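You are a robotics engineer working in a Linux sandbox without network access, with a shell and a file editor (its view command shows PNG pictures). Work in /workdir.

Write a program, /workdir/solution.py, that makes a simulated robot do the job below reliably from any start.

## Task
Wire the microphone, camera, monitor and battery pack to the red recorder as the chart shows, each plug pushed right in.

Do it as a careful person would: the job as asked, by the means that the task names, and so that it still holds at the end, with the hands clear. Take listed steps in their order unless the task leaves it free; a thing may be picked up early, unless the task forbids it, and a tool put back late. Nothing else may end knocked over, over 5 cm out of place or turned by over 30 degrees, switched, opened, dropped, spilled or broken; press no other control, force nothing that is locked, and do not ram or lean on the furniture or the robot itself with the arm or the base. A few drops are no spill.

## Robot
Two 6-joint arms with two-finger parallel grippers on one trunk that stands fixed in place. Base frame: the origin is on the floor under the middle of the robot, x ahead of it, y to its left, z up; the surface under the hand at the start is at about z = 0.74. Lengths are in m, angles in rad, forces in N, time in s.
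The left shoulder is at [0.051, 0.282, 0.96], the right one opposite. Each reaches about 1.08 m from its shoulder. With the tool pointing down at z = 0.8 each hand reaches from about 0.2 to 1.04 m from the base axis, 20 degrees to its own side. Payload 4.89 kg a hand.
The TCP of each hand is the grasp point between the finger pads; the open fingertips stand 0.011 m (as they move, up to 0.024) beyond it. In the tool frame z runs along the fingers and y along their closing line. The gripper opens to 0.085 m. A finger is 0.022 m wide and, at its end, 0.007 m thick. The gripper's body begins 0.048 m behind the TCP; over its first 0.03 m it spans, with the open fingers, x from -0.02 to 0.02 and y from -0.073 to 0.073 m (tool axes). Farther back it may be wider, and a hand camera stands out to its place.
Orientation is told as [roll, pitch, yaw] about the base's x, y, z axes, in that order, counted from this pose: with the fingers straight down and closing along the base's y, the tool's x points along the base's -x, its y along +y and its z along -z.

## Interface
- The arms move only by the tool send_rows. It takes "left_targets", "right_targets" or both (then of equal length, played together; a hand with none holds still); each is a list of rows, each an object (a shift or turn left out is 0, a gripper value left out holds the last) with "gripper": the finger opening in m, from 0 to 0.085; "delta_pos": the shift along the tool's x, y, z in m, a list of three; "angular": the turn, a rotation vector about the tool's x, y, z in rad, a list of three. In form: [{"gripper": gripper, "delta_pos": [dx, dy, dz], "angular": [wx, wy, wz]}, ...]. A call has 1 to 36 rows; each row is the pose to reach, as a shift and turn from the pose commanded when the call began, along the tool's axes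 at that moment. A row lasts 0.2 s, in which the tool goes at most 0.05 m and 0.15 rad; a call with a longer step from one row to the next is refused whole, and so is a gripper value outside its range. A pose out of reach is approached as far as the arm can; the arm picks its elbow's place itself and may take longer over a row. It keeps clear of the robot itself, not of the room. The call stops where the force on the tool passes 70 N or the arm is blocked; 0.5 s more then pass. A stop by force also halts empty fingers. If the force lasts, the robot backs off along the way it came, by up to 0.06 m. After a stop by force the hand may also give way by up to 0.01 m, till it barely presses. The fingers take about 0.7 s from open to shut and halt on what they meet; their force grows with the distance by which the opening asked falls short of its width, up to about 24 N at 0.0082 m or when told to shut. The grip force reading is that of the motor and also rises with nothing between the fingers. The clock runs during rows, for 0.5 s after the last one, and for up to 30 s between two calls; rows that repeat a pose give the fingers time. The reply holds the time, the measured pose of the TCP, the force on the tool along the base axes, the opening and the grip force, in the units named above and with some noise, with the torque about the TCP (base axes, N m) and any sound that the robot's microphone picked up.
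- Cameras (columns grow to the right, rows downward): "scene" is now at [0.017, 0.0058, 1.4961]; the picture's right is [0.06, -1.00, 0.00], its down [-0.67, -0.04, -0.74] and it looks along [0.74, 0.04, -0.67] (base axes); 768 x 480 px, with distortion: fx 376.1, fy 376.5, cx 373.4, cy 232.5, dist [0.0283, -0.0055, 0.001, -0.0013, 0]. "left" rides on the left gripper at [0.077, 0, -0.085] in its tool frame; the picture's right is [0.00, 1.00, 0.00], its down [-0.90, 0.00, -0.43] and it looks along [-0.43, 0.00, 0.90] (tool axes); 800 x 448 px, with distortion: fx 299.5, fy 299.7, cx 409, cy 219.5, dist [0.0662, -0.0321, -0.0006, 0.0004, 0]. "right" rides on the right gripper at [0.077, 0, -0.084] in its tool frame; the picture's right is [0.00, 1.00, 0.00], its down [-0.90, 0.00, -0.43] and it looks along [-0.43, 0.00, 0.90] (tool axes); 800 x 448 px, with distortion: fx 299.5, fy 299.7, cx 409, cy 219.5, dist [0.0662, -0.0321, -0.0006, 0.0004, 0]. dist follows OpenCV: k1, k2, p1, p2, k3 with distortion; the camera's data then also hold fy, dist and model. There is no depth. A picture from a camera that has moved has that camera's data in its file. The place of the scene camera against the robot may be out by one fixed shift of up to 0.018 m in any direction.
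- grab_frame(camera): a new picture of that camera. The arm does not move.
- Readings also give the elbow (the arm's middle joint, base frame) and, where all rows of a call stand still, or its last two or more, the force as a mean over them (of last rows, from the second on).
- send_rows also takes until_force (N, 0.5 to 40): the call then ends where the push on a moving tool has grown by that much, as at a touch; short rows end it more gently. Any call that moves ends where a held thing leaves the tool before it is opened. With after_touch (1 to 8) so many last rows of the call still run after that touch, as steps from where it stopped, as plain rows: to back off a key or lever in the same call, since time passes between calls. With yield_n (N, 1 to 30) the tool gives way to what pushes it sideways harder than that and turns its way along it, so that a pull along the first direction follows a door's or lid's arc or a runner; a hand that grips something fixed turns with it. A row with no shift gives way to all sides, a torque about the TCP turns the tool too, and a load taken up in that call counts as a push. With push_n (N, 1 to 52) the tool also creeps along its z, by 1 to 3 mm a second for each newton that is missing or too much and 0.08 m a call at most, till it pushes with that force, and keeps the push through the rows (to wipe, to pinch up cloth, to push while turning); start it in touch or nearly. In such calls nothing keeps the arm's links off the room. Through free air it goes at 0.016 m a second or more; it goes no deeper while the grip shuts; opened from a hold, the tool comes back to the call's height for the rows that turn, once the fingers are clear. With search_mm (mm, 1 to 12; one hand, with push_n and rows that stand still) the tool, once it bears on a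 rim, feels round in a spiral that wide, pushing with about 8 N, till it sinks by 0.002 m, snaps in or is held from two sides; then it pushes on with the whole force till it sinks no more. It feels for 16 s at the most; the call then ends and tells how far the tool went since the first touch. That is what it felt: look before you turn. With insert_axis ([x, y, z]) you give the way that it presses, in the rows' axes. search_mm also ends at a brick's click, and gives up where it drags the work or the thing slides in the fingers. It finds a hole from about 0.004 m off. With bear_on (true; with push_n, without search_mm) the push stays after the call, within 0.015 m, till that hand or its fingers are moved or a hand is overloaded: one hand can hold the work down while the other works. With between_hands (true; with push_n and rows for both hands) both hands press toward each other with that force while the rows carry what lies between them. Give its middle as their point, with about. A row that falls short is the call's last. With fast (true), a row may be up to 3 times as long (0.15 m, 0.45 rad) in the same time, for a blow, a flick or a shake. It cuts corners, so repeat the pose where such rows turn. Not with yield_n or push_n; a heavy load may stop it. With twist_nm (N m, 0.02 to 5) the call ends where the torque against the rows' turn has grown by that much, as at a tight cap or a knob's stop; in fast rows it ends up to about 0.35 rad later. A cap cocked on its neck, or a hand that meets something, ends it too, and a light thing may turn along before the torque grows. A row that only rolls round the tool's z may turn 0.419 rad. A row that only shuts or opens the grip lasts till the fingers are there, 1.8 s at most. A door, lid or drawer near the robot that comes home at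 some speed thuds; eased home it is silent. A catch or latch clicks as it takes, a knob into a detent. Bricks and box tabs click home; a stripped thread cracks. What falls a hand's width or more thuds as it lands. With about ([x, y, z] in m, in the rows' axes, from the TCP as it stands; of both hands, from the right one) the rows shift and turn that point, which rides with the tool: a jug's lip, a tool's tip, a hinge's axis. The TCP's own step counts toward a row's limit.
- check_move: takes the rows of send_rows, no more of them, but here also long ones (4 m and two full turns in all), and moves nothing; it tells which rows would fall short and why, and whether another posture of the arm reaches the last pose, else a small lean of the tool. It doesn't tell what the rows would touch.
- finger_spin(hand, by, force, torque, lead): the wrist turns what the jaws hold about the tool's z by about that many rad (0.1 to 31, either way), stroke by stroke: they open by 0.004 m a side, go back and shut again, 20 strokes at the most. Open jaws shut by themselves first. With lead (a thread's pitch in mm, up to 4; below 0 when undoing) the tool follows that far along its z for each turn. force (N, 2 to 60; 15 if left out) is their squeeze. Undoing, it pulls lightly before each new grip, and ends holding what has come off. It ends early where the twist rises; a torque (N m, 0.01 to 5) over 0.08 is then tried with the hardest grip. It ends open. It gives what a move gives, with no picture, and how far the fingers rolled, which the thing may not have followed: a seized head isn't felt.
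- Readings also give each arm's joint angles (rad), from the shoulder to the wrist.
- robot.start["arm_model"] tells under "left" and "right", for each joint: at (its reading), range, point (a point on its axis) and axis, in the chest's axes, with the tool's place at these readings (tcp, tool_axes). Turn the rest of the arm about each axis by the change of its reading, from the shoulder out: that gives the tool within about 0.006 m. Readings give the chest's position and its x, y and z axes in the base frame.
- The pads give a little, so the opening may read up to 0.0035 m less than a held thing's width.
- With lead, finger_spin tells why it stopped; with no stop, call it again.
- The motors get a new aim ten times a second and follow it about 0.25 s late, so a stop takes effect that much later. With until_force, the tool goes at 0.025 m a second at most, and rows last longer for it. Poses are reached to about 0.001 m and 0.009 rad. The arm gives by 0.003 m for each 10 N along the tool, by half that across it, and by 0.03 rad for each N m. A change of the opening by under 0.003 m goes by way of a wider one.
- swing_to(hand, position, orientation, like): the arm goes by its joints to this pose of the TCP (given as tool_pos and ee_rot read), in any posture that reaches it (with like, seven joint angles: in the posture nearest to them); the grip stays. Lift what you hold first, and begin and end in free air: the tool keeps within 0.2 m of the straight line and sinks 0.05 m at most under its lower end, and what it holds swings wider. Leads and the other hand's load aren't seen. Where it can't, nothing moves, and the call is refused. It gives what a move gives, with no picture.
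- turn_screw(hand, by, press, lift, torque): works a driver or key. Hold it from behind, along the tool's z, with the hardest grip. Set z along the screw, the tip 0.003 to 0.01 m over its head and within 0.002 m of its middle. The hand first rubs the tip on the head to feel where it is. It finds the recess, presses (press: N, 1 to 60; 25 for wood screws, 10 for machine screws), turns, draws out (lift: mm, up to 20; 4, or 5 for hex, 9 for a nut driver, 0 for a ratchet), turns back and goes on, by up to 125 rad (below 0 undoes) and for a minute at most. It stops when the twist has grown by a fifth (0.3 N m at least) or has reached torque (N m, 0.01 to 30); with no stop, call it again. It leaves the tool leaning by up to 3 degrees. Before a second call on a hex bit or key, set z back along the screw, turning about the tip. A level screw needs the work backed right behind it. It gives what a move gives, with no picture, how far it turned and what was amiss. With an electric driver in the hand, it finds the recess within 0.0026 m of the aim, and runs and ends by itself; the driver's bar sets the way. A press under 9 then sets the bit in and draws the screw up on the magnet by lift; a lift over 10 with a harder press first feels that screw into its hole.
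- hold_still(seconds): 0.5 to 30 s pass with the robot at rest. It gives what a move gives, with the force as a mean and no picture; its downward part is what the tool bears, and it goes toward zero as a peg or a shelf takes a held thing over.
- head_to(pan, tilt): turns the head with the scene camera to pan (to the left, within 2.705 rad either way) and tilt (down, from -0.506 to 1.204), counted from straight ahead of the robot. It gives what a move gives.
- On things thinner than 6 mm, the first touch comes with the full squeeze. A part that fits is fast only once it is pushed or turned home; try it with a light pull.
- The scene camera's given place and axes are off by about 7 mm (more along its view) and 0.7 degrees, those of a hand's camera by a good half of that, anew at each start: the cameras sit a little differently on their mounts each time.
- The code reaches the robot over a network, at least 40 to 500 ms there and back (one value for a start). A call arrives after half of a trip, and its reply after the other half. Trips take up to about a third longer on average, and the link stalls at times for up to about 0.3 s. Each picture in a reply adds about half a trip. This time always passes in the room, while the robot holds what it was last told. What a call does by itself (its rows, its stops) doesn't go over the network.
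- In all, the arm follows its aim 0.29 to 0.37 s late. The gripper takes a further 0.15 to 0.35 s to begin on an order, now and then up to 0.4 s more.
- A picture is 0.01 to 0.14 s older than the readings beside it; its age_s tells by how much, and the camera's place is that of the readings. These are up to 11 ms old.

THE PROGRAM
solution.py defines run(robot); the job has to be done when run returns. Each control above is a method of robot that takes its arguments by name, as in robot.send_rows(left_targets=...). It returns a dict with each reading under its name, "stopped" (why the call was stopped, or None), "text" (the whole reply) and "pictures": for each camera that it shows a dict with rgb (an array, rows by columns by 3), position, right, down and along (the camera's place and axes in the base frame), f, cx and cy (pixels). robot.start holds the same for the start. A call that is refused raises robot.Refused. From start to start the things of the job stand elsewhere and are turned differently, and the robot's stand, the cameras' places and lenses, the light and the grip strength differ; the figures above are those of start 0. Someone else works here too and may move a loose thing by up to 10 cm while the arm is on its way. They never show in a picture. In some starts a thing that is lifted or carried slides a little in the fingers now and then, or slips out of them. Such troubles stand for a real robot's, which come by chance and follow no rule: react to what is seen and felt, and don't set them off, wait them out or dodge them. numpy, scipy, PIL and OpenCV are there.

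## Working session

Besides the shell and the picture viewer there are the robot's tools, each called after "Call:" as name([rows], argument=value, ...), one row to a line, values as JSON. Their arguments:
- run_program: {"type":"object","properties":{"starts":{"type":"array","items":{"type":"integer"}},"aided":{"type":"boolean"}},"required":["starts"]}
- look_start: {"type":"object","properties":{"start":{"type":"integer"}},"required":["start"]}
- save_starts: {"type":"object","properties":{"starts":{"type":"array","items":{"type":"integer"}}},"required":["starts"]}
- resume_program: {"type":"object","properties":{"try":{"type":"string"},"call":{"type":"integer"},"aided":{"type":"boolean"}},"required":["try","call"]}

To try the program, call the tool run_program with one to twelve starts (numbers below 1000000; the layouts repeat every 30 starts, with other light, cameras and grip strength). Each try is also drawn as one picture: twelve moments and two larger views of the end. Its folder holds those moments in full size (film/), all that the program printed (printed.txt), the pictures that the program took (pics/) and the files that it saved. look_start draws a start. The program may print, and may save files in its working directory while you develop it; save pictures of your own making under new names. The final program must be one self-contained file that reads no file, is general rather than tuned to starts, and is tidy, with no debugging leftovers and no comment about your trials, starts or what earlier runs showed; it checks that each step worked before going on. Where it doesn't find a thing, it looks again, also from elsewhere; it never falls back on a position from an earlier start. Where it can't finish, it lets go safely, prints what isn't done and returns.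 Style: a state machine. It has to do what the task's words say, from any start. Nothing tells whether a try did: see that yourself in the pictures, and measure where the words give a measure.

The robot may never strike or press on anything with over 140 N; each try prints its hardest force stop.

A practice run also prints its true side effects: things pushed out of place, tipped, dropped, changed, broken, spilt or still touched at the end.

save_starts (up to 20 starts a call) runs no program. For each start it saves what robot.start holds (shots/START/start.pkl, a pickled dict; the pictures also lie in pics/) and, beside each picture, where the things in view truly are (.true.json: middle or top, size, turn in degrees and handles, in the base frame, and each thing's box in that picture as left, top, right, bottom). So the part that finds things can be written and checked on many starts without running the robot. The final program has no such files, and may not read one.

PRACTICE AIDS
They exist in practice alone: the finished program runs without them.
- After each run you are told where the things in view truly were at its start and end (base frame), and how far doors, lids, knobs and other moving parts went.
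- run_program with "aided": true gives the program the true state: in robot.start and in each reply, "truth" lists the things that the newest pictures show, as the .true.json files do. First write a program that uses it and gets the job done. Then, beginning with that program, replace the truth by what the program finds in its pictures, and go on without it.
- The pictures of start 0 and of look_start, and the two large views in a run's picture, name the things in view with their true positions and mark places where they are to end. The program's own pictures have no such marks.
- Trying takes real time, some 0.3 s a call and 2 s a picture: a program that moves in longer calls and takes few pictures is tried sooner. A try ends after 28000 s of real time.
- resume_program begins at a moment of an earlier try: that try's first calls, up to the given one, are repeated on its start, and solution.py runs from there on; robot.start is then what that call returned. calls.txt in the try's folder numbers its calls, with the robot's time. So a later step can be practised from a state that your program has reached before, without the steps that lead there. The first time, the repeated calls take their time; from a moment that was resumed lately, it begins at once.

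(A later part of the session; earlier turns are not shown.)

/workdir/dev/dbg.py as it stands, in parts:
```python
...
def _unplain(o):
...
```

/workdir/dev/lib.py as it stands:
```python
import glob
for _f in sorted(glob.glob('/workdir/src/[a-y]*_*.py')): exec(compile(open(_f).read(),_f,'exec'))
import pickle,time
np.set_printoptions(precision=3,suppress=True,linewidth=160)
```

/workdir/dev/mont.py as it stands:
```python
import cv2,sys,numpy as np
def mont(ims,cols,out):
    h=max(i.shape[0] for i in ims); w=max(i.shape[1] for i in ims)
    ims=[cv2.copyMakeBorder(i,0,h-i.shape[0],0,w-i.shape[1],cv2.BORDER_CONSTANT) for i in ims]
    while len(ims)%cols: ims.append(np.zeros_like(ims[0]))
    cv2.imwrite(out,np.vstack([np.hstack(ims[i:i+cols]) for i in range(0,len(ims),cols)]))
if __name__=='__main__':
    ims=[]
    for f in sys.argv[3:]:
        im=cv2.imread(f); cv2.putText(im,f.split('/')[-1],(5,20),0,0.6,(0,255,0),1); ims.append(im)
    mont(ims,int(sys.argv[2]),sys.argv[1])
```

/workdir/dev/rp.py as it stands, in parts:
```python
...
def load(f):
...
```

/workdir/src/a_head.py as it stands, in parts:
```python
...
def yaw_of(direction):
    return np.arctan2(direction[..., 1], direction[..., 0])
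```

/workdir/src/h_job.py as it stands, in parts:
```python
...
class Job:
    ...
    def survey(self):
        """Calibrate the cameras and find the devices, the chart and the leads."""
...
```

```bash
cd /workdir; for s in 69 77; do sed -n '/== take_caught/,/== survey/p' runs/025_start$s/log.txt | grep -v -E 'took|plan' | sed 's/stopped in row/STOP/; s/the force on the tool changed.*//' | cut -c1-110 | awk '/== lead_round/{p=1} /== recover/{p=0; exit} p'; done
```

```text
== lead_round (call 25)
26 t75 r n18  p[ 967.9 -277.3  802.2] F[-0.1  0.2  0.9] T0.02 w0.0218   
28 t77 r n2  p[ 970.  -271.9  786.9] F[-1.3  0.6  0.2] T0.03 w0.0218   
29 t79 r n2 until=5 p[ 971.4 -268.3  767.3] F[ 0.7 -0.2 -0.6] T0.03 w0.0218   
30 t80 r n1  p[ 971.5 -268.4  767.7] F[-0.2  0.7  0.4] T0.05 w0.0135   
31 t82 l n1 until=3 p[941.8 227.1 765.4] F[-0.9  1.9  0.1] T0.04 w0.0128   
32 t84 r n6  p[ 945.8 -260.2  769.7] F[6.8 3.  3.1] T1.14 w0.0135   
33 t86 r n7  p[ 919.4 -257.2  770.2] F[11.5  1.2  7.8] T1.71 w0.0135   
34 t91 r n18  p[ 901.5 -234.6  767.4] F[ 0.6 -4.   6.8] T0.09 w0.0135   
35 t95 r n14  p[ 899.  -203.4  767.1] F[ -0.3 -10.9  10.3] T0.25 w0.0127   
36 t98 r n8  p[ 901.1 -163.2  766.9] F[  0.4 -10.3  10.7] T0.29 w0.0130   
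37 t101 r n4  p[ 902.5 -121.5  770.6] F[ 0.2 -4.7 -0.7] T0.13 w0.0130   
38 t104 r n4  p[904.4 -73.3 777.2] F[-0.6 -4.3 -0.8] T0.15 w0.0130   
39 t109 r n12  p[ 904.5 -115.   777.6] F[-0.3  1.1  0.3] T0.05 w0.0130   
40 t114 r n12  p[ 903.7 -161.8  773.7] F[-0.7  1.4  0.6] T0.06 w0.0130   
41 t118 r n13  p[ 904.  -208.6  770.9] F[-0.4  1.6  0.9] T0.10 w0.0130   
42 t121 r n1  p[ 903.9 -209.2  770.1] F[ 0.3 -0.4  0.5] T0.04 w0.0231   
43 t124 r n4  p[ 898.5 -217.   828.9] F[-0.3 -0.5  0.5] T0.05 w0.0231   
== hold_thing (call 43)
44 t132 r n10  p[940.1  -2.3 829.2] F[ 0.1 -0.4  0.3] T0.01 w0.0000   
45 t140 r n2 until=6 p[948.2  11.  799.6] F[ 0.4 -0.1  0.2] T0.04 w0.0000  STOP 2 (right hand): 
== draw_out (call 45)
46 t143 l n2  p[941.4 249.5 765.2] F[-0.1 -0.6  0. ] T0.01 w0.0128   
47 t146 l n5  p[920.7 244.8 767.3] F[0.9 0.9 0.1] T0.08 w0.0128   
48 t149 l n6  p[906.  236.5 781.6] F[ 4.3  1.  -3.2] T0.15 w0.0128   
49 t153 l n5  p[886.4 216.2 783.1] F[ 4.6  3.  -2.8] T0.24 w0.0128   
50 t156 l n5  p[865.5 195.5 785.6] F[ 7.   5.2 -4.2] T0.29 w0.0131   
51 t160 l n11  p[847.8 168.1 793.9] F[ 1.5  1.3 -2.1] T0.05 w0.0131   
52 t163 l n13  p[847.8 168.1 793.8] F[ 0.9  0.3 -0.6] T0.04 w0.0126   
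53 t165 l n3  p[844.6 165.4 795.2] F[ 2.1  1.6 -0.6] T0.08 w0.0126   
54 t167 l n6  p[841.8 162.7 797.1] F[ 4.8  1.7 -2.6] T0.12 w0.0126   
55 t168 l n9  p[838.8 159.6 799.3] F[ 5.5  1.9 -3.2] T0.10 w0.0126   
56 t171 l n3  p[833.8 156.3 801. ] F[ 5.6  0.9 -2.1] T0.09 w0.0126   
57 t173 l n6  p[829.4 153.6 803.4] F[ 4.9  1.2 -2.3] T0.08 w0.0126   
58 t175 l n8  p[825.2 149.9 804.9] F[ 3.6  1.7 -2.7] T0.12 w0.0126   
59 t177 l n11  p[821.  147.  806.9] F[ 4.8 -0.3 -3.2] T0.04 w0.0126   
60 t179 l n13  p[816.  144.  808.8] F[ 4.6  1.6 -3.3] T0.11 w0.0126   
61 t182 l n3  p[805.7 139.  811.6] F[ 5.4  0.9 -3. ] T0.09 w0.0126   
62 t184 l n6  p[801.7 136.5 813.2] F[ 4.8  1.5 -2.6] T0.09 w0.0126   
63 t186 l n9  p[795.9 133.9 814.6] F[ 5.2  1.4 -2.4] T0.09 w0.0126   
64 t188 l n11  p[791.1 131.2 816.4] F[ 6.   0.4 -2.9] T0.08 w0.0126   
65 t190 l n14  p[785.5 128.2 816.9] F[ 5.7  1.3 -2.2] T0.12 w0.0126   
66 t192 l n17  p[780.3 125.8 818.9] F[ 7.8  1.4 -4.2] T0.12 w0.0126   
67 t196 l n3  p[767.9 122.1 819.8] F[ 6.4 -0.5 -2.8] T0.09 w0.0126   
68 t198 l n6  p[756.9 119.3 822.6] F[ 7.2 -0.6 -3.1] T0.07 w0.0126   
69 t200 l n9  p[751.2 117.3 823.8] F[ 7.2 -0.5 -2.7] T0.09 w0.0126   
70 t203 l n11  p[745.5 116.1 824.8] F[ 8.2 -0.1 -3.5] T0.09 w0.0126   
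71 t205 l n14  p[739.2 114.  825.1] F[ 8.2 -0.3 -3. ] T0.11 w0.0126   
72 t207 l n17  p[733.7 112.4 826.5] F[ 8.5  0.5 -3.2] T0.12 w0.0126   
73 t209 l n20  p[728.  110.8 827.5] F[ 8.4 -0.8 -3. ] T0.11 w0.0126   
TROUBLE the red lead is still caught
== lead_round (call 27)
28 t74 r n16  p[1006.8 -317.4  801.6] F[-0.5  0.6 -0.1] T0.02 w0.0242   
30 t75 r n2  p[1010.4 -317.6  788.5] F[-0.4 -0.3  0.6] T0.03 w0.0242   
31 t77 r n2  p[1010.1 -317.6  787.3] F[0.2 0.3 0.3] T0.03 w0.0242   
32 t78 r n2 until=5 p[1014.6 -318.8  767.7] F[ 0.2 -0.1  0.2] T0.04 w0.0242   
33 t80 r n1  p[1014.6 -318.7  767.7] F[0.  0.  0.6] T0.02 w0.0181   
34 t81 r n1 until=3 p[1014.4 -318.7  766.6] F[0.4 0.1 1.1] T0.06 w0.0181  STOP 1 (right hand): 
35 t82 r n1  p[1014.2 -318.9  767.5] F[-0.1  0.   3.3] T0.07 w0.0133   
36 t84 l n1 until=3 p[1007.9  179.   769. ] F[-0.4  0.4  0.9] T0.04 w0.0133  STOP 1 (left hand): 
37 t88 r n13  p[ 977.2 -308.5  770.9] F[ 1.8 -0.2  3.3] T0.15 w0.0133   
38 t93 r n19  p[ 961.8 -292.2  767. ] F[ 0.2 -2.7  5.3] T0.08 w0.0133   
39 t97 r n14  p[ 956.1 -262.   767.3] F[-0.9 -5.2  5.6] T0.14 w0.0133   
40 t101 r n8  p[ 959.4 -228.9  767.3] F[ -1.9 -10.5   5.9] T0.40 w0.0133   
41 t104 r n4  p[ 960.1 -182.7  772.4] F[-0.4 -2.6 -1. ] T0.09 w0.0133   
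42 t107 r n4  p[ 959.1 -135.7  779.6] F[-0.1 -2.8 -2.1] T0.07 w0.0133   
43 t112 r n12  p[ 960.8 -177.   777.7] F[0.1 0.5 0.7] T0.01 w0.0133   
44 t116 r n12  p[ 960.3 -219.6  774.9] F[-1.5  0.9  0.3] T0.05 w0.0133   
45 t121 r n13  p[ 961.  -266.2  770.7] F[0.3 1.  1.1] T0.05 w0.0133   
46 t126 r n1  p[ 961.1 -266.1  770.7] F[-0.4 -0.9  0. ] T0.05 w0.0230   
47 t128 r n4  p[ 955.5 -265.4  830.1] F[0.5 0.  0.1] T0.02 w0.0230   
== hold_thing (call 47)
48 t136 r n15  p[979.8 -64.7 838.7] F[-0.5 -0.8 -0.1] T0.01 w0.0000   
49 t141 r n2 until=4 p[966.3 -45.  814.8] F[ 0.4 -0.5  0.4] T0.05 w0.0000   
50 t144 r n2 until=6 p[998.8 -38.6 789.7] F[-1.1  0.1 -0.2] T0.01 w0.0000  STOP 2 (right hand): 
== draw_out (call 50)
51 t147 l n2  p[1006.9  203.4  769.5] F[ 0.6 -0.6  0.8] T0.03 w0.0133   
52 t151 l n7  p[977.1 187.9 770.7] F[ 1.5  1.9 -0.8] T0.08 w0.0133   
53 t154 l n7  p[962.8 179.5 783.3] F[ 2.3  0.1 -2.4] T0.11 w0.0133   
54 t158 l n5  p[943.  159.5 784.6] F[ 5.6  2.3 -2.7] T0.23 w0.0128   
55 t160 l n5  p[920.8 137.4 787.1] F[ 4.5  2.2 -2.6] T0.14 w0.0132   
56 t163 l n3  p[901.7 107.7 795. ] F[ 5.5  1.9 -2. ] T0.20 w0.0132   
57 t166 l n3  p[880.1  79.1 803.7] F[ 4.3  1.8 -2.4] T0.22 w0.0132   
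58 t169 l n5  p[853.5  47.4 823.3] F[-1.3  0.1 -0.6] T0.03 w0.0132   
59 t172 l n5  p[829.1  18.5 840.4] F[ 0.2 -0.8 -0.3] T0.02 w0.0132   
60 t177 l n13  p[788.3  -3.7 848.1] F[ 0.5  0.8 -0.4] T0.05 w0.0132   
61 t181 l n13  p[757.5 -21.  852.7] F[ 7.1  0.4 -2.9] T0.20 w0.0132   
62 t185 l n12  p[756.9 -21.4 853.3] F[ 5.4  0.  -3. ] T0.18 w0.0132   
63 t187 l n24  p[756.7 -21.5 853.4] F[ 4.9  0.8 -2.6] T0.16 w0.0132   
64 t188 l n36  p[756.6 -21.5 853.5] F[ 3.7  0.9 -2.5] T0.18 w0.0132   
65 t191 l n8  p[756.4 -21.5 853.6] F[ 3.7  0.2 -1.5] T0.12 w0.0132   
66 t192 l n16  p[756.2 -21.6 853.6] F[ 3.2  0.6 -1.8] T0.12 w0.0132   
67 t195 l n23  p[756.1 -21.7 853.7] F[ 2.9  0.8 -2.1] T0.09 w0.0132   
68 t197 l n31  p[756.  -21.7 853.7] F[ 2.4 -0.2 -1.4] T0.08 w0.0132   
69 t199 l n19  p[756.  -21.7 853.7] F[ 2.9  0.5 -1. ] T0.12 w0.0132   
TROUBLE a move was refused: row 1 steps farther than a row can; nothing moved
```

```bash
cd /workdir; python3 dev/tv.py 25:69:1:6:10:15 25:77:1:6:11:25
```

```text
(no output)
```

View /workdir/view/a.png

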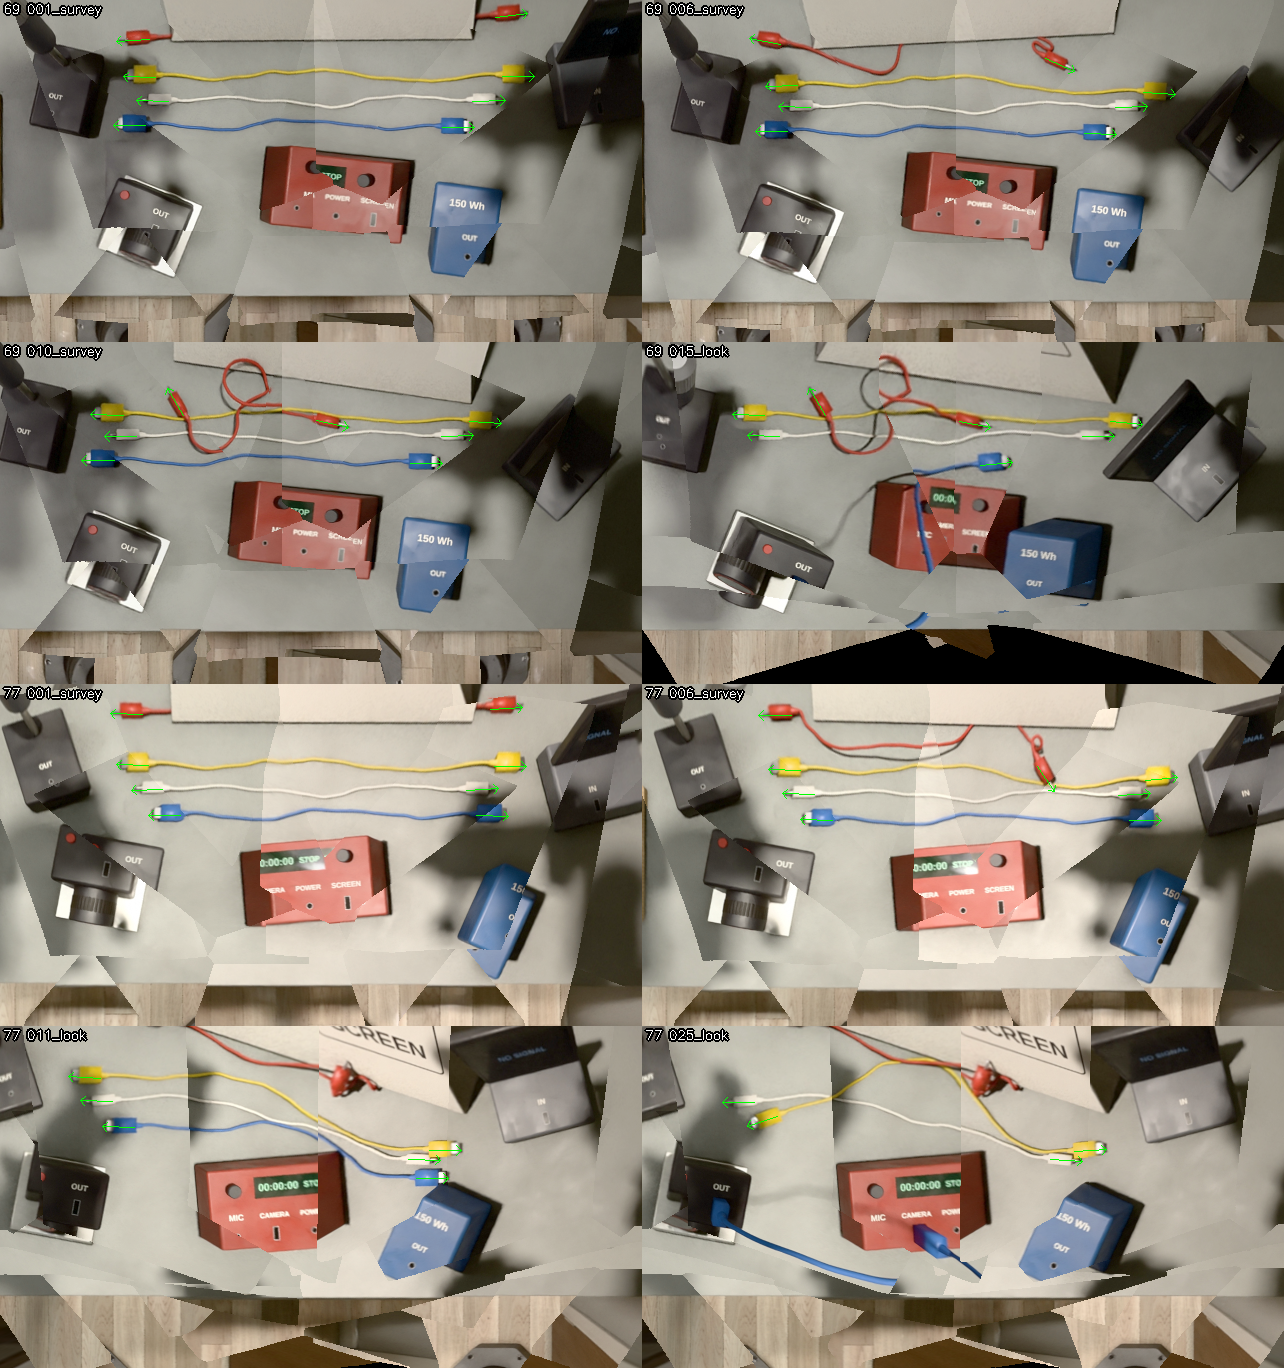

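```bash
cd /workdir; ls dev; for f in dev/x[0-9].py; do echo "== $f"; head -c 500 $f; echo; done; ls runs | awk -F_ '{a[$1]=a[$1]" "substr($2,6)} END{for(k in a) print k,a[k]}' | sort
```

```text
base.py
c1.py
c2.py
c3.py
c4.py
c5.py
cal.py
cal6.pkl
chart0.py
chart1.py
d1.py
d2.py
d3.py
d3s.py
d4.py
data.py
dbg.py
dbg_old.py
ex.py
f1.py
fake.py
h1.py
h2.py
h3.py
h4.py
h5.py
ins.py
kin0.py
lib.py
lk.py
mk.sh
mkall.py
mkcal.py
mkscene.py
mktruth.py
mkx.sh
mont.py
o3.py
ortho.py
ortho2.py
p1.py
pl.py
pl2.py
pl3.py
rp.py
seat.py
show.sh
show2.py
sm.sh
sn.py
src_old
sv.py
t1.py
t2.py
t3.py
t4.py
t5.py
t6.py
t7.py
tab.py
tab.txt
tk.py
tv.py
v1.py
v2.py
v3.py
v4.py
v5.py
vis.py
why.py
x1.py
x2.py
x3.py
x4.py
x5.py
x6.py
x7.py
xbase.py
== dev/x1.py
PLAN={16:('left',-0.10,[(0.80,0.16,0.87),(0.70,0.02,0.87),(0.52,-0.08,0.87)]),
      27:('right',0.10,[(0.90,-0.28,0.80),(0.72,-0.22,0.87),(0.54,-0.10,0.87)]),
      12:('right',0.10,[(0.80,-0.10,0.86),(0.66,0.0,0.87),(0.52,0.10,0.87)]),
      17:('left',-0.05,[(1.0,0.26,0.78),(0.88,0.24,0.93),(0.62,0.34,0.95)]),
      19:('left',-0.10,[(0.90,0.19,0.80),(0.72,0.08,0.87),(0.52,-0.08,0.87)]),
      23:('right',0.05,[(0.92,-0.31,0.80),(0.76,-0.22,0.87),(0.56,-0.05,0.87)])}
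def run(robot):
    A=XA(
== dev/x2.py
PLAN={6:('blueR',[(0,0,0.015),(0.10,0.03,0.015),(0.17,0.12,0.03),(0.17,0.2,0.12)]),
      8:('blueR',[(0,0,0.015),(0.10,0.03,0.015),(0.13,0.10,0.03),(0.10,0.2,0.14)]),
      29:('blueR',[(0,0,0.03),(0,0.05,0.12),(0,0.15,0.2)]),
      4:('whiteR',[(0,0,0.03),(0,0.05,0.12),(0,0.15,0.2)]),
      0:('blueR',[(0,0,0.03),(0,0.05,0.12),(0,0.15,0.2)])}
def run(robot):
    A=XA(robot); s=layout_of(robot); t=TRUTH[s]; name,way=PLAN[s]; h='right'; o=OTHER[h]
    dev,ch,room,table,chart=true_boxes(t); kind=
== dev/x3.py
PLAN={6:[('blueR','recorder',[(0.69,-0.315,0.765),(0.80,-0.28,0.77),(0.86,-0.20,0.80),(0.87,-0.05,0.88),(0.85,0.08,0.97)])],
      29:[('blueR','recorder',[(0.735,-0.17,0.765),(0.83,-0.17,0.77),(0.89,-0.08,0.80),(0.88,0.05,0.88),(0.83,0.15,0.98)])],
      8:[('blueR','battery',[(0.83,-0.385,0.765),(0.91,-0.37,0.78),(0.95,-0.28,0.81),(0.93,-0.15,0.9)])],
      17:[('redL','short',0),('redR','long',0)],19:[('redL','short',0),('redR','long',0)],9:[('redR','short',0),('redL','long',0)]}
def reachabl
== dev/x4.py
BOTH={6,9,11,17,19,21,23,24,26}
INSIDE={2:'right',12:'left',13:'right',14:'right',16:'right',25:'right',27:'right',29:'right'}
def reachable(h,tip,R,least=0):
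    base=ARM_BASE*mirror(h); d=unit((np.asarray(tip)-base)*[1,1,0])
    Rs=turn(np.cross(d,UP),np.radians(np.arange(least,66,3.)))@R; P=Pose(tip-FINGERTIP*Rs[...,2],Rs)
    return P[np.argmax(np.minimum(Posture(h,P.p,Rs[...,2]).room,0.012))]
def run(robot):
    A=XA(robot); s=layout_of(robot); t=TRUTH[s]; kind=LEADS['red']
    dev,ch,room,
== dev/x5.py
def run(robot):
    A=XA(robot); s=layout_of(robot); t=TRUTH[s]
    dev,ch,room,table,chart=true_boxes(t); x0,y0=chart.p[:2]
    obs=lambda k:Obstacles(dev+ch+room+[table],A.other(k))
    A.follow({k:straight_path(A.pose(k),tilted(k,[0.58,0.36,1.03],0,0,0)) for k in HANDS},0.0)
    a,b='right','left'
    pt=chart_panel(chart).points([[0.03,0.05,0]])[0]; z=unit([np.sin(0.8),0.15,-np.cos(0.8)])
    hold=Pose(pt-FINGERTIP*z,frame(z,-LEFT))
    A.go(a,hold.shifted(-0.04*z),hand_balls(0),obs(a),0.0)

== dev/x6.py
BOTH={6,9,11,17,19,21,23,24,26}
INSIDE={2:'right',12:'left',13:'right',14:'right',16:'right',25:'right',27:'right',29:'right'}
def reachable(h,tip,R,least=0):
    base=ARM_BASE*mirror(h); d=unit((np.asarray(tip)-base)*[1,1,0])
    Rs=turn(np.cross(d,UP),np.radians(np.arange(least,66,3.)))@R; P=Pose(tip-FINGERTIP*Rs[...,2],Rs)
    return P[np.argmax(np.minimum(Posture(h,P.p,Rs[...,2]).room,0.012))]
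def low(P,z):
    return P.shifted(UP*(TABLE+z+0.002+0.011*abs(P.R[2,0])+0.0135*abs(P.R[2,1])-(P.p+
== dev/x7.py
MODE='rock'
def run(robot):
    A=Arms(robot); h=min(HANDS,key=lambda h:A.pose(h).p[2]); P=A.pose(h); down=(P.R.T@-UP).tolist()
    print('z',P.R[:,2].round(2),'y',P.R[:,1].round(2),[k for k in robot.start if 'left' not in k and 'right' not in k])
    def say(n):
        r=A.reading; Q=A.pose(h); g=robot.grab_frame(camera=h); t=min([t for t in g['truth'] if 'plug' in t['name']],key=lambda t:np.linalg.norm(t['centre']-Q.p))
        c=Q.p+FINGERTIP*Q.R[:,2]-0.02*UP; F=A.force(h); T=np.array(r[h+'_
002  1
004  0
005  11
006  0 11 20 22 3 8
007  3
008  20
009  2
010  2
011  30 31 32 33 34 35 36 37 38 39 40 41
012  42 43 44 45 46 47 48 49 50
013  51 52 53 54 55 56 57 58 59
014  12 16 17 19 23 27
015  0 29 4 6 8
016  17 19 29 6 8 9
017  11 13 17 19 2 9
018  17 2 9
019  11 16 17 2 23 9
020  0 1 20 22 3 5
021  3
022  0
023  3
024  0
025  60 62 63 64 66 67 68 69 70 72 77 89
```

```bash
cd /workdir; cat dev/x5.py dev/xbase.py; ls runs/019_start17 runs/019_start17/pics runs/018_start17/pics | head -60; python3 - <<'E'
import pickle
T=pickle.load(open('data/truth.pkl','rb')); print(T[17] if not isinstance(T[17],dict) else {k:v for k,v in T[17].items()})
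E
```

```text
def run(robot):
    A=XA(robot); s=layout_of(robot); t=TRUTH[s]
    dev,ch,room,table,chart=true_boxes(t); x0,y0=chart.p[:2]
    obs=lambda k:Obstacles(dev+ch+room+[table],A.other(k))
    A.follow({k:straight_path(A.pose(k),tilted(k,[0.58,0.36,1.03],0,0,0)) for k in HANDS},0.0)
    a,b='right','left'
    pt=chart_panel(chart).points([[0.03,0.05,0]])[0]; z=unit([np.sin(0.8),0.15,-np.cos(0.8)])
    hold=Pose(pt-FINGERTIP*z,frame(z,-LEFT))
    A.go(a,hold.shifted(-0.04*z),hand_balls(0),obs(a),0.0)
    A.line(a,hold.shifted(0.02*AHEAD),until_force=8); print('touch',A.pose(a).p-hold.p,A.force(a))
    z=unit([0.6,-0.35,-0.6]); look=Pose(np.array([x0-0.07,y0+0.15,0.81]),frame(z,-UP)@turn(UP,0.0))
    best=None
    for zz in ([0.6,-0.3,-0.6],[0.5,-0.3,-0.7],[0.4,-0.3,-0.8]):
      for dz in (0.80,0.82,0.84,0.86):
        P=Pose(np.array([x0-0.04,y0+0.12,dz]),frame(unit(zz),-UP)); c,r,rm=arm_balls(b,stack([P]),hand_balls(0.085)); g=obs(b).clearance(c,r)[0]
        if g>0.012 and rm[0]>0.005 and (best is None or P.points([[0.077,0,-0.085]])[0,2]<best[0]): best=(P.points([[0.077,0,-0.085]])[0,2],P)
    print('cam z',best[0]); A.go(b,best[1],hand_balls(0.085),obs(b),0.085); A.snap(b,'a0')
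    R=A.pose(a).R; ax=(R.T@AHEAD).tolist()
    A.send({a:[{}]*5},push_n=16,insert_axis=ax); print('press',A.pose(a).p-hold.p,A.force(a))
    for i in range(2):
        A.send({a:[{'delta_pos':(R.T@UP*0.002*(k+1)).tolist()} for k in range(6)]+[{'delta_pos':(R.T@UP*0.012).tolist()}]*2},push_n=16,insert_axis=ax,bear_on=True); print('up',A.pose(a).p-hold.p,A.force(a))
        A.snap(b,f'a{i+1}')
    A.snap('scene','s')
import pickle,time
np.set_printoptions(precision=3,suppress=True,linewidth=160)
def layout_of(robot):
    k=np.r_[robot.start['left_tool_pos'],robot.start['right_tool_pos']]
    return min(TRUTH,key=lambda s:np.linalg.norm(k-TRUTH[s]['key']))
def true_plug(t,name):
    x,y,z,yaw=t[name]; a=np.array([-np.sin(np.radians(yaw)),np.cos(np.radians(yaw)),0])*(1 if name[-1]=='L' else -1)
    kind=LEADS[name[:-1]]
    return Pose(np.array([x,y,max(z,0.7465)])-a*(kind.tip-RELIEF)/2,frame(a,UP))
def true_boxes(t):
    B=[]
    for n in SOLIDS:
        if n in t: B+=device_boxes(n,on_table(t[n][0],t[n][1],np.radians(t[n][2])))
    c=t['chart']; chart=on_table(c[0],c[1],np.radians(c[2])); O=Pose(np.zeros(3),np.eye(3))
    room=[box(O,(c[0]+0.19,-1,0),(2,1,2)),box(O,(0,-2,0),(2,c[1]-0.57,2)),box(O,(c[0]-0.05,c[1]+0.46,0),(2,2,1.01)),box(O,(c[0]-0.36,c[1]+0.46,0),(2,2,0.78))]
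    return B,chart_boxes(chart),room,box(O,(c[0]-0.37,-1,0),(2,2,TABLE)),chart
def xgrasps(plug,kind,pitches,yaws,rolls,flips=(0,1)):
    g=np.array(list(itertools.product(pitches,yaws,rolls,flips)),float); a=np.radians(g)
    R=plug.R@turn(AHEAD,a[:,1])@turn(UP,a[:,2])@turn(LEFT,-a[:,0])@turn(UP,g[:,3]*np.pi)
    op=kind.width+0.014
    F=plug.p+np.outer(0.003*np.cos(a[:,0]),plug.R[:,2]); F[:,2]=TABLE+0.001+0.011*np.abs(R[:,2,0])+(op/2+0.007)*np.abs(R[:,2,1])
    return Pose(F-FINGERTIP*R[...,2],R),g,op
class XA(Arms):
    def snap(s,cam,name):
        r=s.robot.grab_frame(camera=cam); pickle.dump((r,s.reading),open(f'{name}.pkl','wb')); return r
    def go(s,h,goal,tool,obs,opening=None,tether=None,**kw):
        path=find_route(h,s.pose(h),goal,tool,obs,tether)
        if path is None: print('NO ROUTE',h,goal.p); raise Trouble('no route')
        st=s.follow({h:path},opening,**kw)
        if st: print('STOP',h,st)
    def other(s,h):
        c,r,_=arm_balls(OTHER[h],stack([s.pose(OTHER[h])]),hand_balls(s.opening(OTHER[h]))); return np.column_stack([c[0],r])
runs/018_start17/pics:
000_left.json
000_left.png
000_right.json
000_right.png
000_scene.json
000_scene.png
007_left.json
007_left.png
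010_left.json
010_left.png
013_left.json
013_left.png
014_scene.json
014_scene.png

runs/019_start17:
calls.txt
film
film.png
pics
printed.txt
s0.pkl
s1.pkl
s2.pkl
s3.pkl
solution.py

runs/019_start17/pics:
000_left.json
000_left.png
000_right.json
000_right.png
000_scene.json
000_scene.png
040_scene.json
040_scene.png
049_scene.json
049_scene.png
070_scene.json
070_scene.png
080_scene.json
080_scene.png
{'redL': (1.012, 0.203, 0.746, 1.0), 'redR': (1.02, -0.319, 0.746, 1.0), 'blueL': (0.87, 0.147, 0.746, 0.0), 'blueR': (0.87, -0.297, 0.746, 0.0), 'whiteL': (0.905, 0.173, 0.746, 0.0), 'whiteR': (0.905, -0.283, 0.746, 0.0), 'yellowL': (0.94, 0.192, 0.746, 0.0), 'yellowR': (0.94, -0.322, 0.746, 0.0), 'battery': (0.727, -0.31, -114.0), 'camera': (0.768, 0.24, -100.0), 'recorder': (0.772, -0.056, -85.0), 'microphone': (0.935, 0.316, -72.0), 'monitor': (0.912, -0.438, -75.0), 'key': (0.6177, 0.1873, 1.0737, 0.6173, -0.3701, 1.0236), 'chart': (0.995, -0.065, -89.8)}
```

```bash
cd /workdir; for s in 17 2 9; do cat runs/018_start$s/printed.txt; done; python3 dev/mont.py view/a.png 2 runs/018_start17/pics/0{07,13}_left.png runs/018_start9/pics/0{07,13}_left.png; cat dev/x6.py | sed -n '8,60p'; cat runs/019_start17/printed.txt | head -50
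```

```text
touch [ 0.011 -0.     0.007] [-1.7  0.1  2.7]
cam z 0.7992742552441721
press [ 0.01  -0.001  0.006] [-13.8   -2.38   2.39]
up [ 0.014 -0.001  0.018] [-12.52  -1.48   2.73]
up [ 0.019 -0.001  0.03 ] [-11.31  -1.04   1.99]
touch [ 0.011 -0.002  0.009] [-1.9 -0.5  3.5]
cam z 0.8160274154713312
press [ 0.011 -0.002  0.008] [-12.94  -2.34   2.47]
up [ 0.015 -0.002  0.02 ] [-13.13  -0.82   2.74]
up [ 0.02  -0.002  0.032] [-12.29  -0.47   2.93]
touch [ 0.017 -0.     0.003] [-0.9  0.   0.4]
cam z 0.8160274154713312
press [ 0.018 -0.     0.004] [-13.74  -2.27   2.06]
up [ 0.022 -0.     0.016] [-13.71  -1.53   2.71]
up [0.026 0.    0.027] [-11.95  -1.07   2.37]
    return P.shifted(UP*(TABLE+z+0.002+0.011*abs(P.R[2,0])+0.0135*abs(P.R[2,1])-(P.p+FINGERTIP*P.R[:,2])[2]))
LE=np.radians(np.array(list(itertools.product(range(-48,49,6),range(-48,49,6),range(-90,91,15))),float))
def orient(h,tip,R,obstacles,last,z):
    Rs=Rotation.from_rotvec(LE*[1,1,0]).as_matrix()@turn(UP,LE[:,2])@R
    tips=np.tile([*tip,0.],(len(Rs),1)); tips[:,2]=TABLE+z+0.002+0.011*np.abs(Rs[:,2,0])+0.0135*np.abs(Rs[:,2,1])
    P=Pose(tips-FINGERTIP*Rs[...,2],Rs); c,r,rm=arm_balls(h,P,np.delete(hand_balls(0.013),FINGER_BALLS,0)); gap=obstacles.clearance(c,r)
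    cost=3*np.hypot(LE[:,0],LE[:,1])+np.abs(LE[:,2])+0.5*angle_between(Rs,last.R)+np.exp(np.minimum(-(gap-0.008)/0.006,8))+np.exp(np.minimum(-(rm-0.004)/0.002,8))
    k=np.argmin(cost)
    if gap[k]<0.005 or rm[k]<0.003: print('tight',tip,gap[k],rm[k])
    return P[k]
def run(robot):
    A=XA(robot); s=layout_of(robot); t=TRUTH[s]; kind=LEADS['red']
    dev,ch,room,table,chart=true_boxes(t); x0,y0=chart.p[:2]
    obs=lambda k:Obstacles(dev+ch+room+[table],A.other(k))
    A.follow({k:straight_path(A.pose(k),tilted(k,[0.58,0.36,1.03],0,0,0)) for k in HANDS},0.0)
    def reds(n):
        r=A.snap('scene',n); print(n,[(np.round((np.array(x['centre'])-[x0,y0,.74])*1000).tolist()) for x in r['truth'] if x['name']=='red plug'])
    def take(h,pitch=90):
        plug=true_plug(t,'red'+h[0].upper())
        G,g,op=xgrasps(plug,kind,range(60,121,10),range(-20,21,10),range(-30,31,5))
        c,r,rm=arm_balls(h,G,hand_balls(op)); gap=Obstacles(dev+ch+room).clearance(c,r)
        cost=np.abs(g[:,0]-pitch)/20+np.abs(g[:,1])/5+np.abs(g[:,2])/3+100*(rm<0.004)+100*(gap<0.002)+3*np.exp(-gap/0.01)+2*g[:,3]
        k=np.argmin(cost); G=G[k]
        pre=G.shifted(-0.03*G.R[:,2]); A.go(h,pre,hand_balls(op),obs(h),op)
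        A.line_exactly(h,G.shifted(-0.006*G.R[:,2])); A.line(h,G,until_force=4)
        if g[k,2]: A.grip(h,kind.width+0.004); A.line(h,G.shifted(-0.006*UP),until_force=3)
        w=A.grip(h,0); ws=[w]
        for _ in range(2):
            if w<0.0136: break
            A.grip(h,0.0165); A.line(h,A.pose(h).shifted(0.005*G.R[:,2]),until_force=5); w=A.grip(h,0); ws.append(w)
        print(s,h,'grasp',g[k],gap[k].round(3),rm[k].round(3),'w',ws)
        A.line(h,A.pose(h).shifted(0.001*UP))
        return plug.R@turn(LEFT,-np.radians(g[k,0]))@turn(UP,g[k,3]*np.pi)
    tip=lambda h:A.pose(h).p+FINGERTIP*A.pose(h).R[:,2]
    def pull(h,goal,step=0.04):
        p0=A.pose(h); m=int(np.ceil(np.linalg.norm(goal.p-p0.p)/step)); path=straight_path(p0,goal); o=OTHER[h]
        for i in range(1,m+1):
            st=A.line(h,path[int(40*i/m)],pace=0.35)
            print('  ',((tip(h)-[x0,y0,.74])*1000).round(),'F',A.force(h).round(),'o',A.force(o).round(),round(A.opening(h)*1000),round(A.opening(o)*1000),'STOP' if st else '')
            if np.linalg.norm(A.force(h))>32 or A.opening(h)<0.005: return False
        return True
    b='left' if s in BOTH else INSIDE[s]; a=OTHER[b]; sb=SIDE[b]; sa=-sb
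    Rb=take(b)
    if s in BOTH:
        Ra=take(a,110); home=A.pose(b)
        A.line(b,home.shifted([0,y0+sb*0.232-tip(b)[1],0]),until_force=3)
        Rq=lambda d:turn(UP,sa*np.radians(d))@Ra
        for x,y,z,d in ((-0.015,0.25,0,25),(-0.038,0.225,0,70),(-0.040,0.195,0,105),(-0.036,0.16,0,125),(-0.034,0.12,0.01,135),(-0.034,0.07,0.01,135)):
            if not pull(a,orient(a,[x0+x,y0+sa*y],Rq(d),obs(a),A.pose(a),z)): break
        reds('s0')
        A.line(a,orient(a,[x0-0.035,y0+sa*0.2],Rq(40),obs(a),A.pose(a),0.004),pace=0.6); A.grip(a,0.027)
        A.line(a,A.pose(a).shifted(-0.05*A.pose(a).R[:,2])); A.grip(a,0)
    q=np.array(list(itertools.product(np.arange(-0.03,0.13,0.015),np.radians(np.arange(25,61,5)),np.radians(np.arange(-30,31,10)),np.arange(4)*np.pi/2)))
17 left grasp [ 90.   0. -15.   0.] 0.004 0.009 w [0.0139, 0.0135]
17 right grasp [100.   0.  10.   0.] 0.01 0.004 w [0.0134]
   [   5. -250.    8.] F [9. 2. 6.] o [-0.  1.  0.] 13 14 
   [ -14. -249.    7.] F [5. 2. 6.] o [ 0.  0. -1.] 13 14 
   [ -36. -228.    6.] F [ 5. -4.  8.] o [-0.  0.  0.] 13 14 
   [ -41. -197.    5.] F [ 2. -8. 10.] o [ 0.  1. -0.] 13 13 
   [ -37. -164.    5.] F [ -1. -16.  14.] o [-0.  7.  0.] 13 13 
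   [ -36. -137.    5.] F [-1. -8.  7.] o [0. 5. 1.] 13 13 
   [ -34. -119.    9.] F [-0. -4. -1.] o [1. 4. 1.] 13 13 
   [-34. -95.  12.] F [ 0. -3. -2.] o [0. 2. 0.] 13 13 
   [-34. -68.  18.] F [-0. -4. -1.] o [ 0.  4. -0.] 13 13 
s0 [[15.0, 236.0, 8.0], [-36.0, -67.0, 19.0]]
hold [-0.03   0.698  0.349  0.   ] 0.023 0.04
press [-0.002 -0.001  0.003] [ 0.1 -0.4 -0.6]
s1 [[15.0, 234.0, 8.0], [-29.0, -184.0, 11.0]]
   [-17. 254.   7.] F [7. 4. 1.] o [-10.  -4.   3.] 13 0 
   [-49. 236.   6.] F [14.  6.  3.] o [-18.  -9.   6.] 13 0 
   [-72. 199.   5.] F [9. 5. 3.] o [-13.  -5.   4.] 13 0 
   [-92. 169.  15.] F [10.  4. -2.] o [-18.  -7.   5.] 13 0 
   [-110.  140.   31.] F [ 6.  2. -2.] o [-12.  -1.   5.] 13 0 
   [-136.  105.   53.] F [ 5.  0. -3.] o [-9. -0.  5.] 13 0 
   [-160.   71.   72.] F [ 5.  1. -2.] o [-11.  -0.   5.] 13 0 
   [-201.   40.   86.] F [ 5.  1. -3.] o [-10.  -0.   4.] 13 0 
   [-239.   11.  101.] F [ 7.  0. -3.] o [-9. -0.  5.] 13 0 
   [-260.   -6.  101.] F [ 5. -0. -3.] o [-7.  0.  5.] 13 0 STOP
   [-261.   -6.  102.] F [ 3.  0. -2.] o [-6. -2.  4.] 13 0 STOP
   [-261.   -6.  102.] F [ 4.  0. -2.] o [-7.  0.  5.] 13 0 STOP
   [-261.   -6.  102.] F [ 3.  0. -2.] o [-7.  0.  5.] 13 0 STOP
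   [-261.   -6.  102.] F [ 3.  0. -2.] o [-6. -0.  5.] 13 0 STOP
s2 [[-263.0, -6.0, 103.0], [3.0, -181.0, 11.0]]
s3 [[-38.0, 275.0, 7.0], [1.0, -181.0, 11.0]]
```

View /workdir/view/a.png

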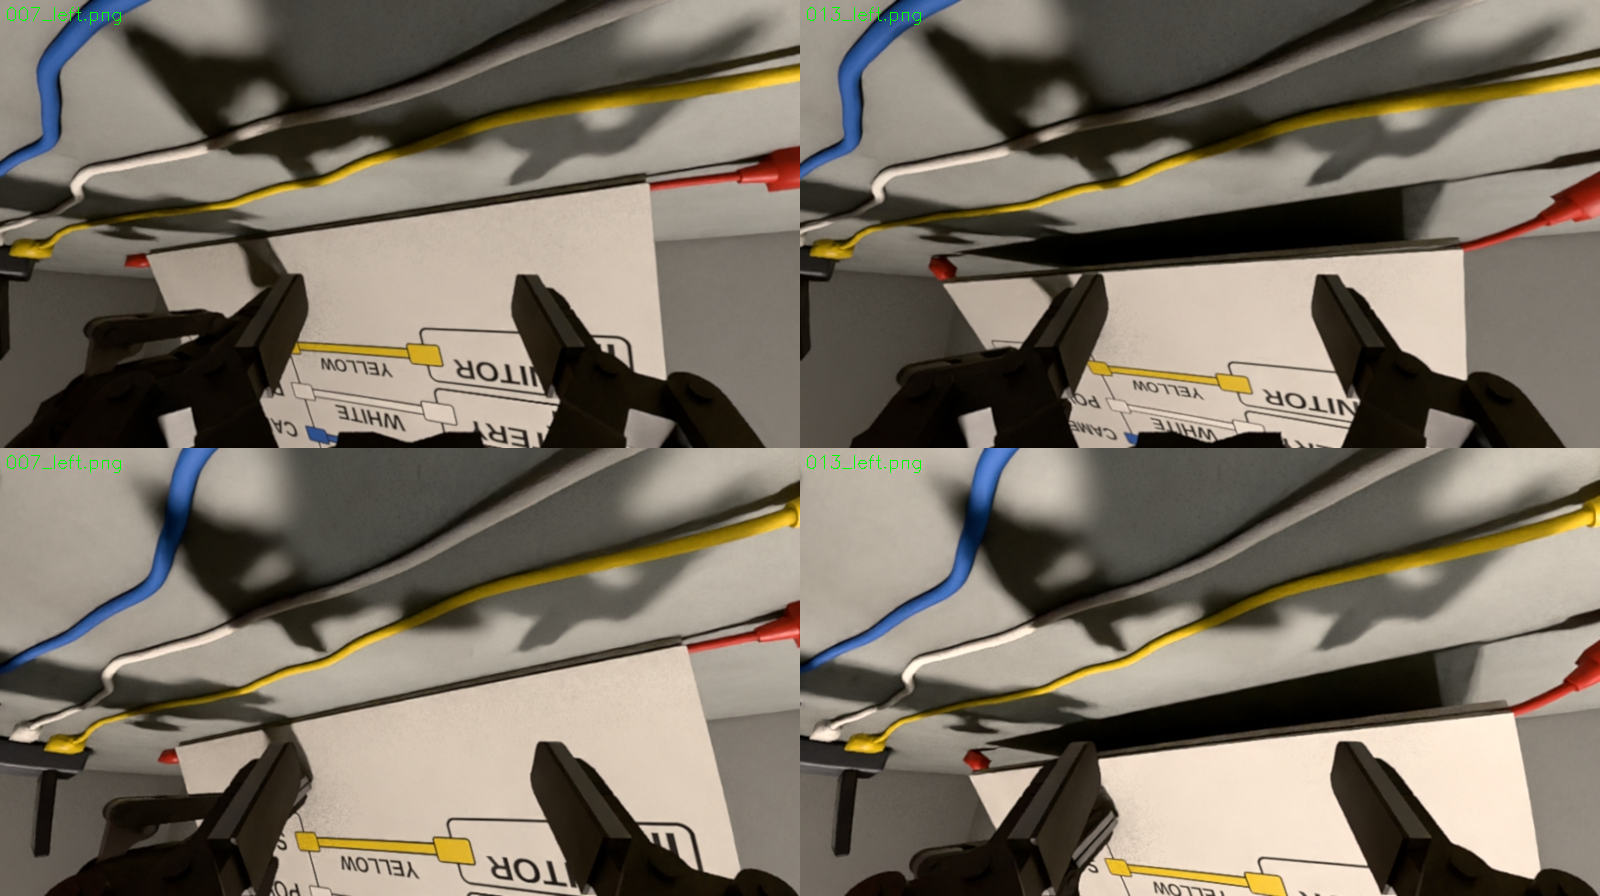

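```bash
cd /workdir; cat > dev/lg.sh <<'E'
#!/bin/bash
# lg.sh RUN START FROMCALL TOCALL
awk -v a=$3 -v b=$4 '$1+0>=a && $1 ~ /^[0-9]+$/ && $1+0<=b {p=1} $1 ~ /^[0-9]+$/ && $1+0>b {exit} p' runs/0$1_start$2/log.txt | grep -v -E 'took|^   (blue|yellow|white|red|plan|device)' | sed -E 's/stopped in row/STOP/; s/ \((left|right) hand\)//; s/the force on the tool changed.*//; s/it sank and bears.*/sank/; s/\.[0-9]([] ])/\1/g; s/ +/ /g; s/\[ /[/g; s/ \]/]/g; s/ t[0-9]+ / /; s/w0\.0/w/' | cut -c1-110
E
chmod +x dev/lg.sh; grep -n '^== ' runs/025_start77/log.txt | sed -n 7,16p | cut -d: -f2 | tr '\n' ' '; dev/lg.sh 25 77 100 128; python3 - <<'E'
exec(open('dev/lib.py').read()); exec(open('dev/rp.py').read())
for s in (66,69,77,89):
    for f in sorted(glob.glob(f'runs/025_start{s}/*survey.pkl')):
        a=_unplain(pickle.load(open(f,'rb'))['after']); R=a['scene'].room; print(s,f[-14:-11],'chart',R.chart.p[:2],np.degrees(yaw_of(R.chart.R[:,0])).round(),'mon',R.devices['monitor'].p[:2],np.degrees(yaw_of(R.devices['monitor'].R[:,0])).round())
E
```

```text
== recover (call 70) == survey (call 79) == choose (call 97) == take_caught (call 97) == hold_thing (call 104) == draw_out (call 106) == lay_down (call 131) == let_go (call 135) == survey (call 138) == look (call 156) 101 r n2 p[929 -171. 790] F[-1 -0 -0] T0.03 w220 
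102 r n2 until=5 p[931 -167 771] F[0. 0. 0] T0.05 w220 
103 r n1 p[931 -167 771] F[-0 -0 -0] T0.04 w135 
104 r n1 p[931 -167 772] F[-0 -0 -0] T0.02 w135 
== hold_thing (call 104)
105 l n16 p[999. 88 828] F[0. 0 0.] T0.03 w000 
106 l n2 until=6 p[1010 78 803] F[0. 0. 0] T0.03 w000 STOP 2: 
== draw_out (call 106)
107 r n1 p[931 -167. 772] F[0 0 0] T0.02 w128 
108 r n4 p[944 -211 771] F[-0 1 0] T0.05 w128 
109 r n4 p[960 -254 770] F[0 1 -0] T0.06 w128 
110 r n4 p[974 -301 769] F[-0 1 0] T0.09 w128 
111 r n3 p[959 -296 782] F[0 1 0] T0.08 w128 
112 r n3 p[940 -274 785] F[0. -0 0] T0.05 w128 
113 r n3 p[920 -251 787] F[-0 -0 -1] T0.04 w128 
114 r n3 p[901 -222 794] F[1. 0. -0] T0.05 w128 
115 r n3 p[882 -191. 803.] F[1 -0 -1] T0.07 w128 
116 r n4 p[858 -155 818] F[0 -1 -1] T0.09 w128 
117 r n4 p[835 -120. 838] F[1 -0 -2] T0.09 w128 
118 r n10 p[802 -98 846] F[0 0 -2] T0.08 w128 
119 r n12 p[801 -98 846] F[1 0 -2.] T0.09 w128 
120 r n3 p[796 -98 847] F[2 -1 -2] T0.09 w128 
121 r n6 p[793 -97 847] F[1 1. -2] T0.05 w128 
122 r n8 p[787 -97 848] F[1 0 -3] T0.08 w128 
123 r n10 p[782 -96 849] F[1 0 -2] T0.06 w128 
124 r n3 p[775 -97 848] F[1 -1 -2.] T0.10 w128 
125 r n6 p[770 -96 850.] F[1 0. -2] T0.06 w128 
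126 r n8 p[763 -96. 850] F[2. -1 -2] T0.12 w128 
127 r n11 p[757 -96 850] F[4 -2 -2] T0.10 w128 
128 r n13 p[751 -96 851] F[3 -1. -2] T0.08 w128 
66 001 chart [ 0.939 -0.107] -89.0 mon [ 0.865 -0.492] -90.0
66 005 chart [ 0.942 -0.107] -89.0 mon [ 0.864 -0.494] -90.0
66 010 chart [ 0.93  -0.124] -97.0 mon [ 0.819 -0.471] -39.0
69 001 chart [ 0.936 -0.006] -90.0 mon [ 0.876 -0.389] -80.0
69 006 chart [ 0.945 -0.006] -87.0 mon [ 0.819 -0.383] -43.0
69 010 chart [ 0.927 -0.05 ] -98.0 mon [ 0.819 -0.383] -43.0
77 001 chart [ 0.994 -0.066] -90.0 mon [ 0.912 -0.439] -76.0
77 006 chart [ 1.    -0.052] -92.0 mon [ 0.911 -0.439] -75.0
77 010 chart [ 0.951 -0.13 ] -108.0 mon [ 0.912 -0.44 ] -75.0
89 001 chart [ 0.948 -0.037] -90.0 mon [ 0.863 -0.382] -93.0
89 005 chart [ 0.945 -0.037] -90.0 mon [ 0.864 -0.381] -94.0
89 009 chart [ 0.947 -0.037] -90.0 mon [ 0.864 -0.382] -93.0
89 013 chart [ 0.948 -0.028] -92.0 mon [ 0.863 -0.382] -93.0
```

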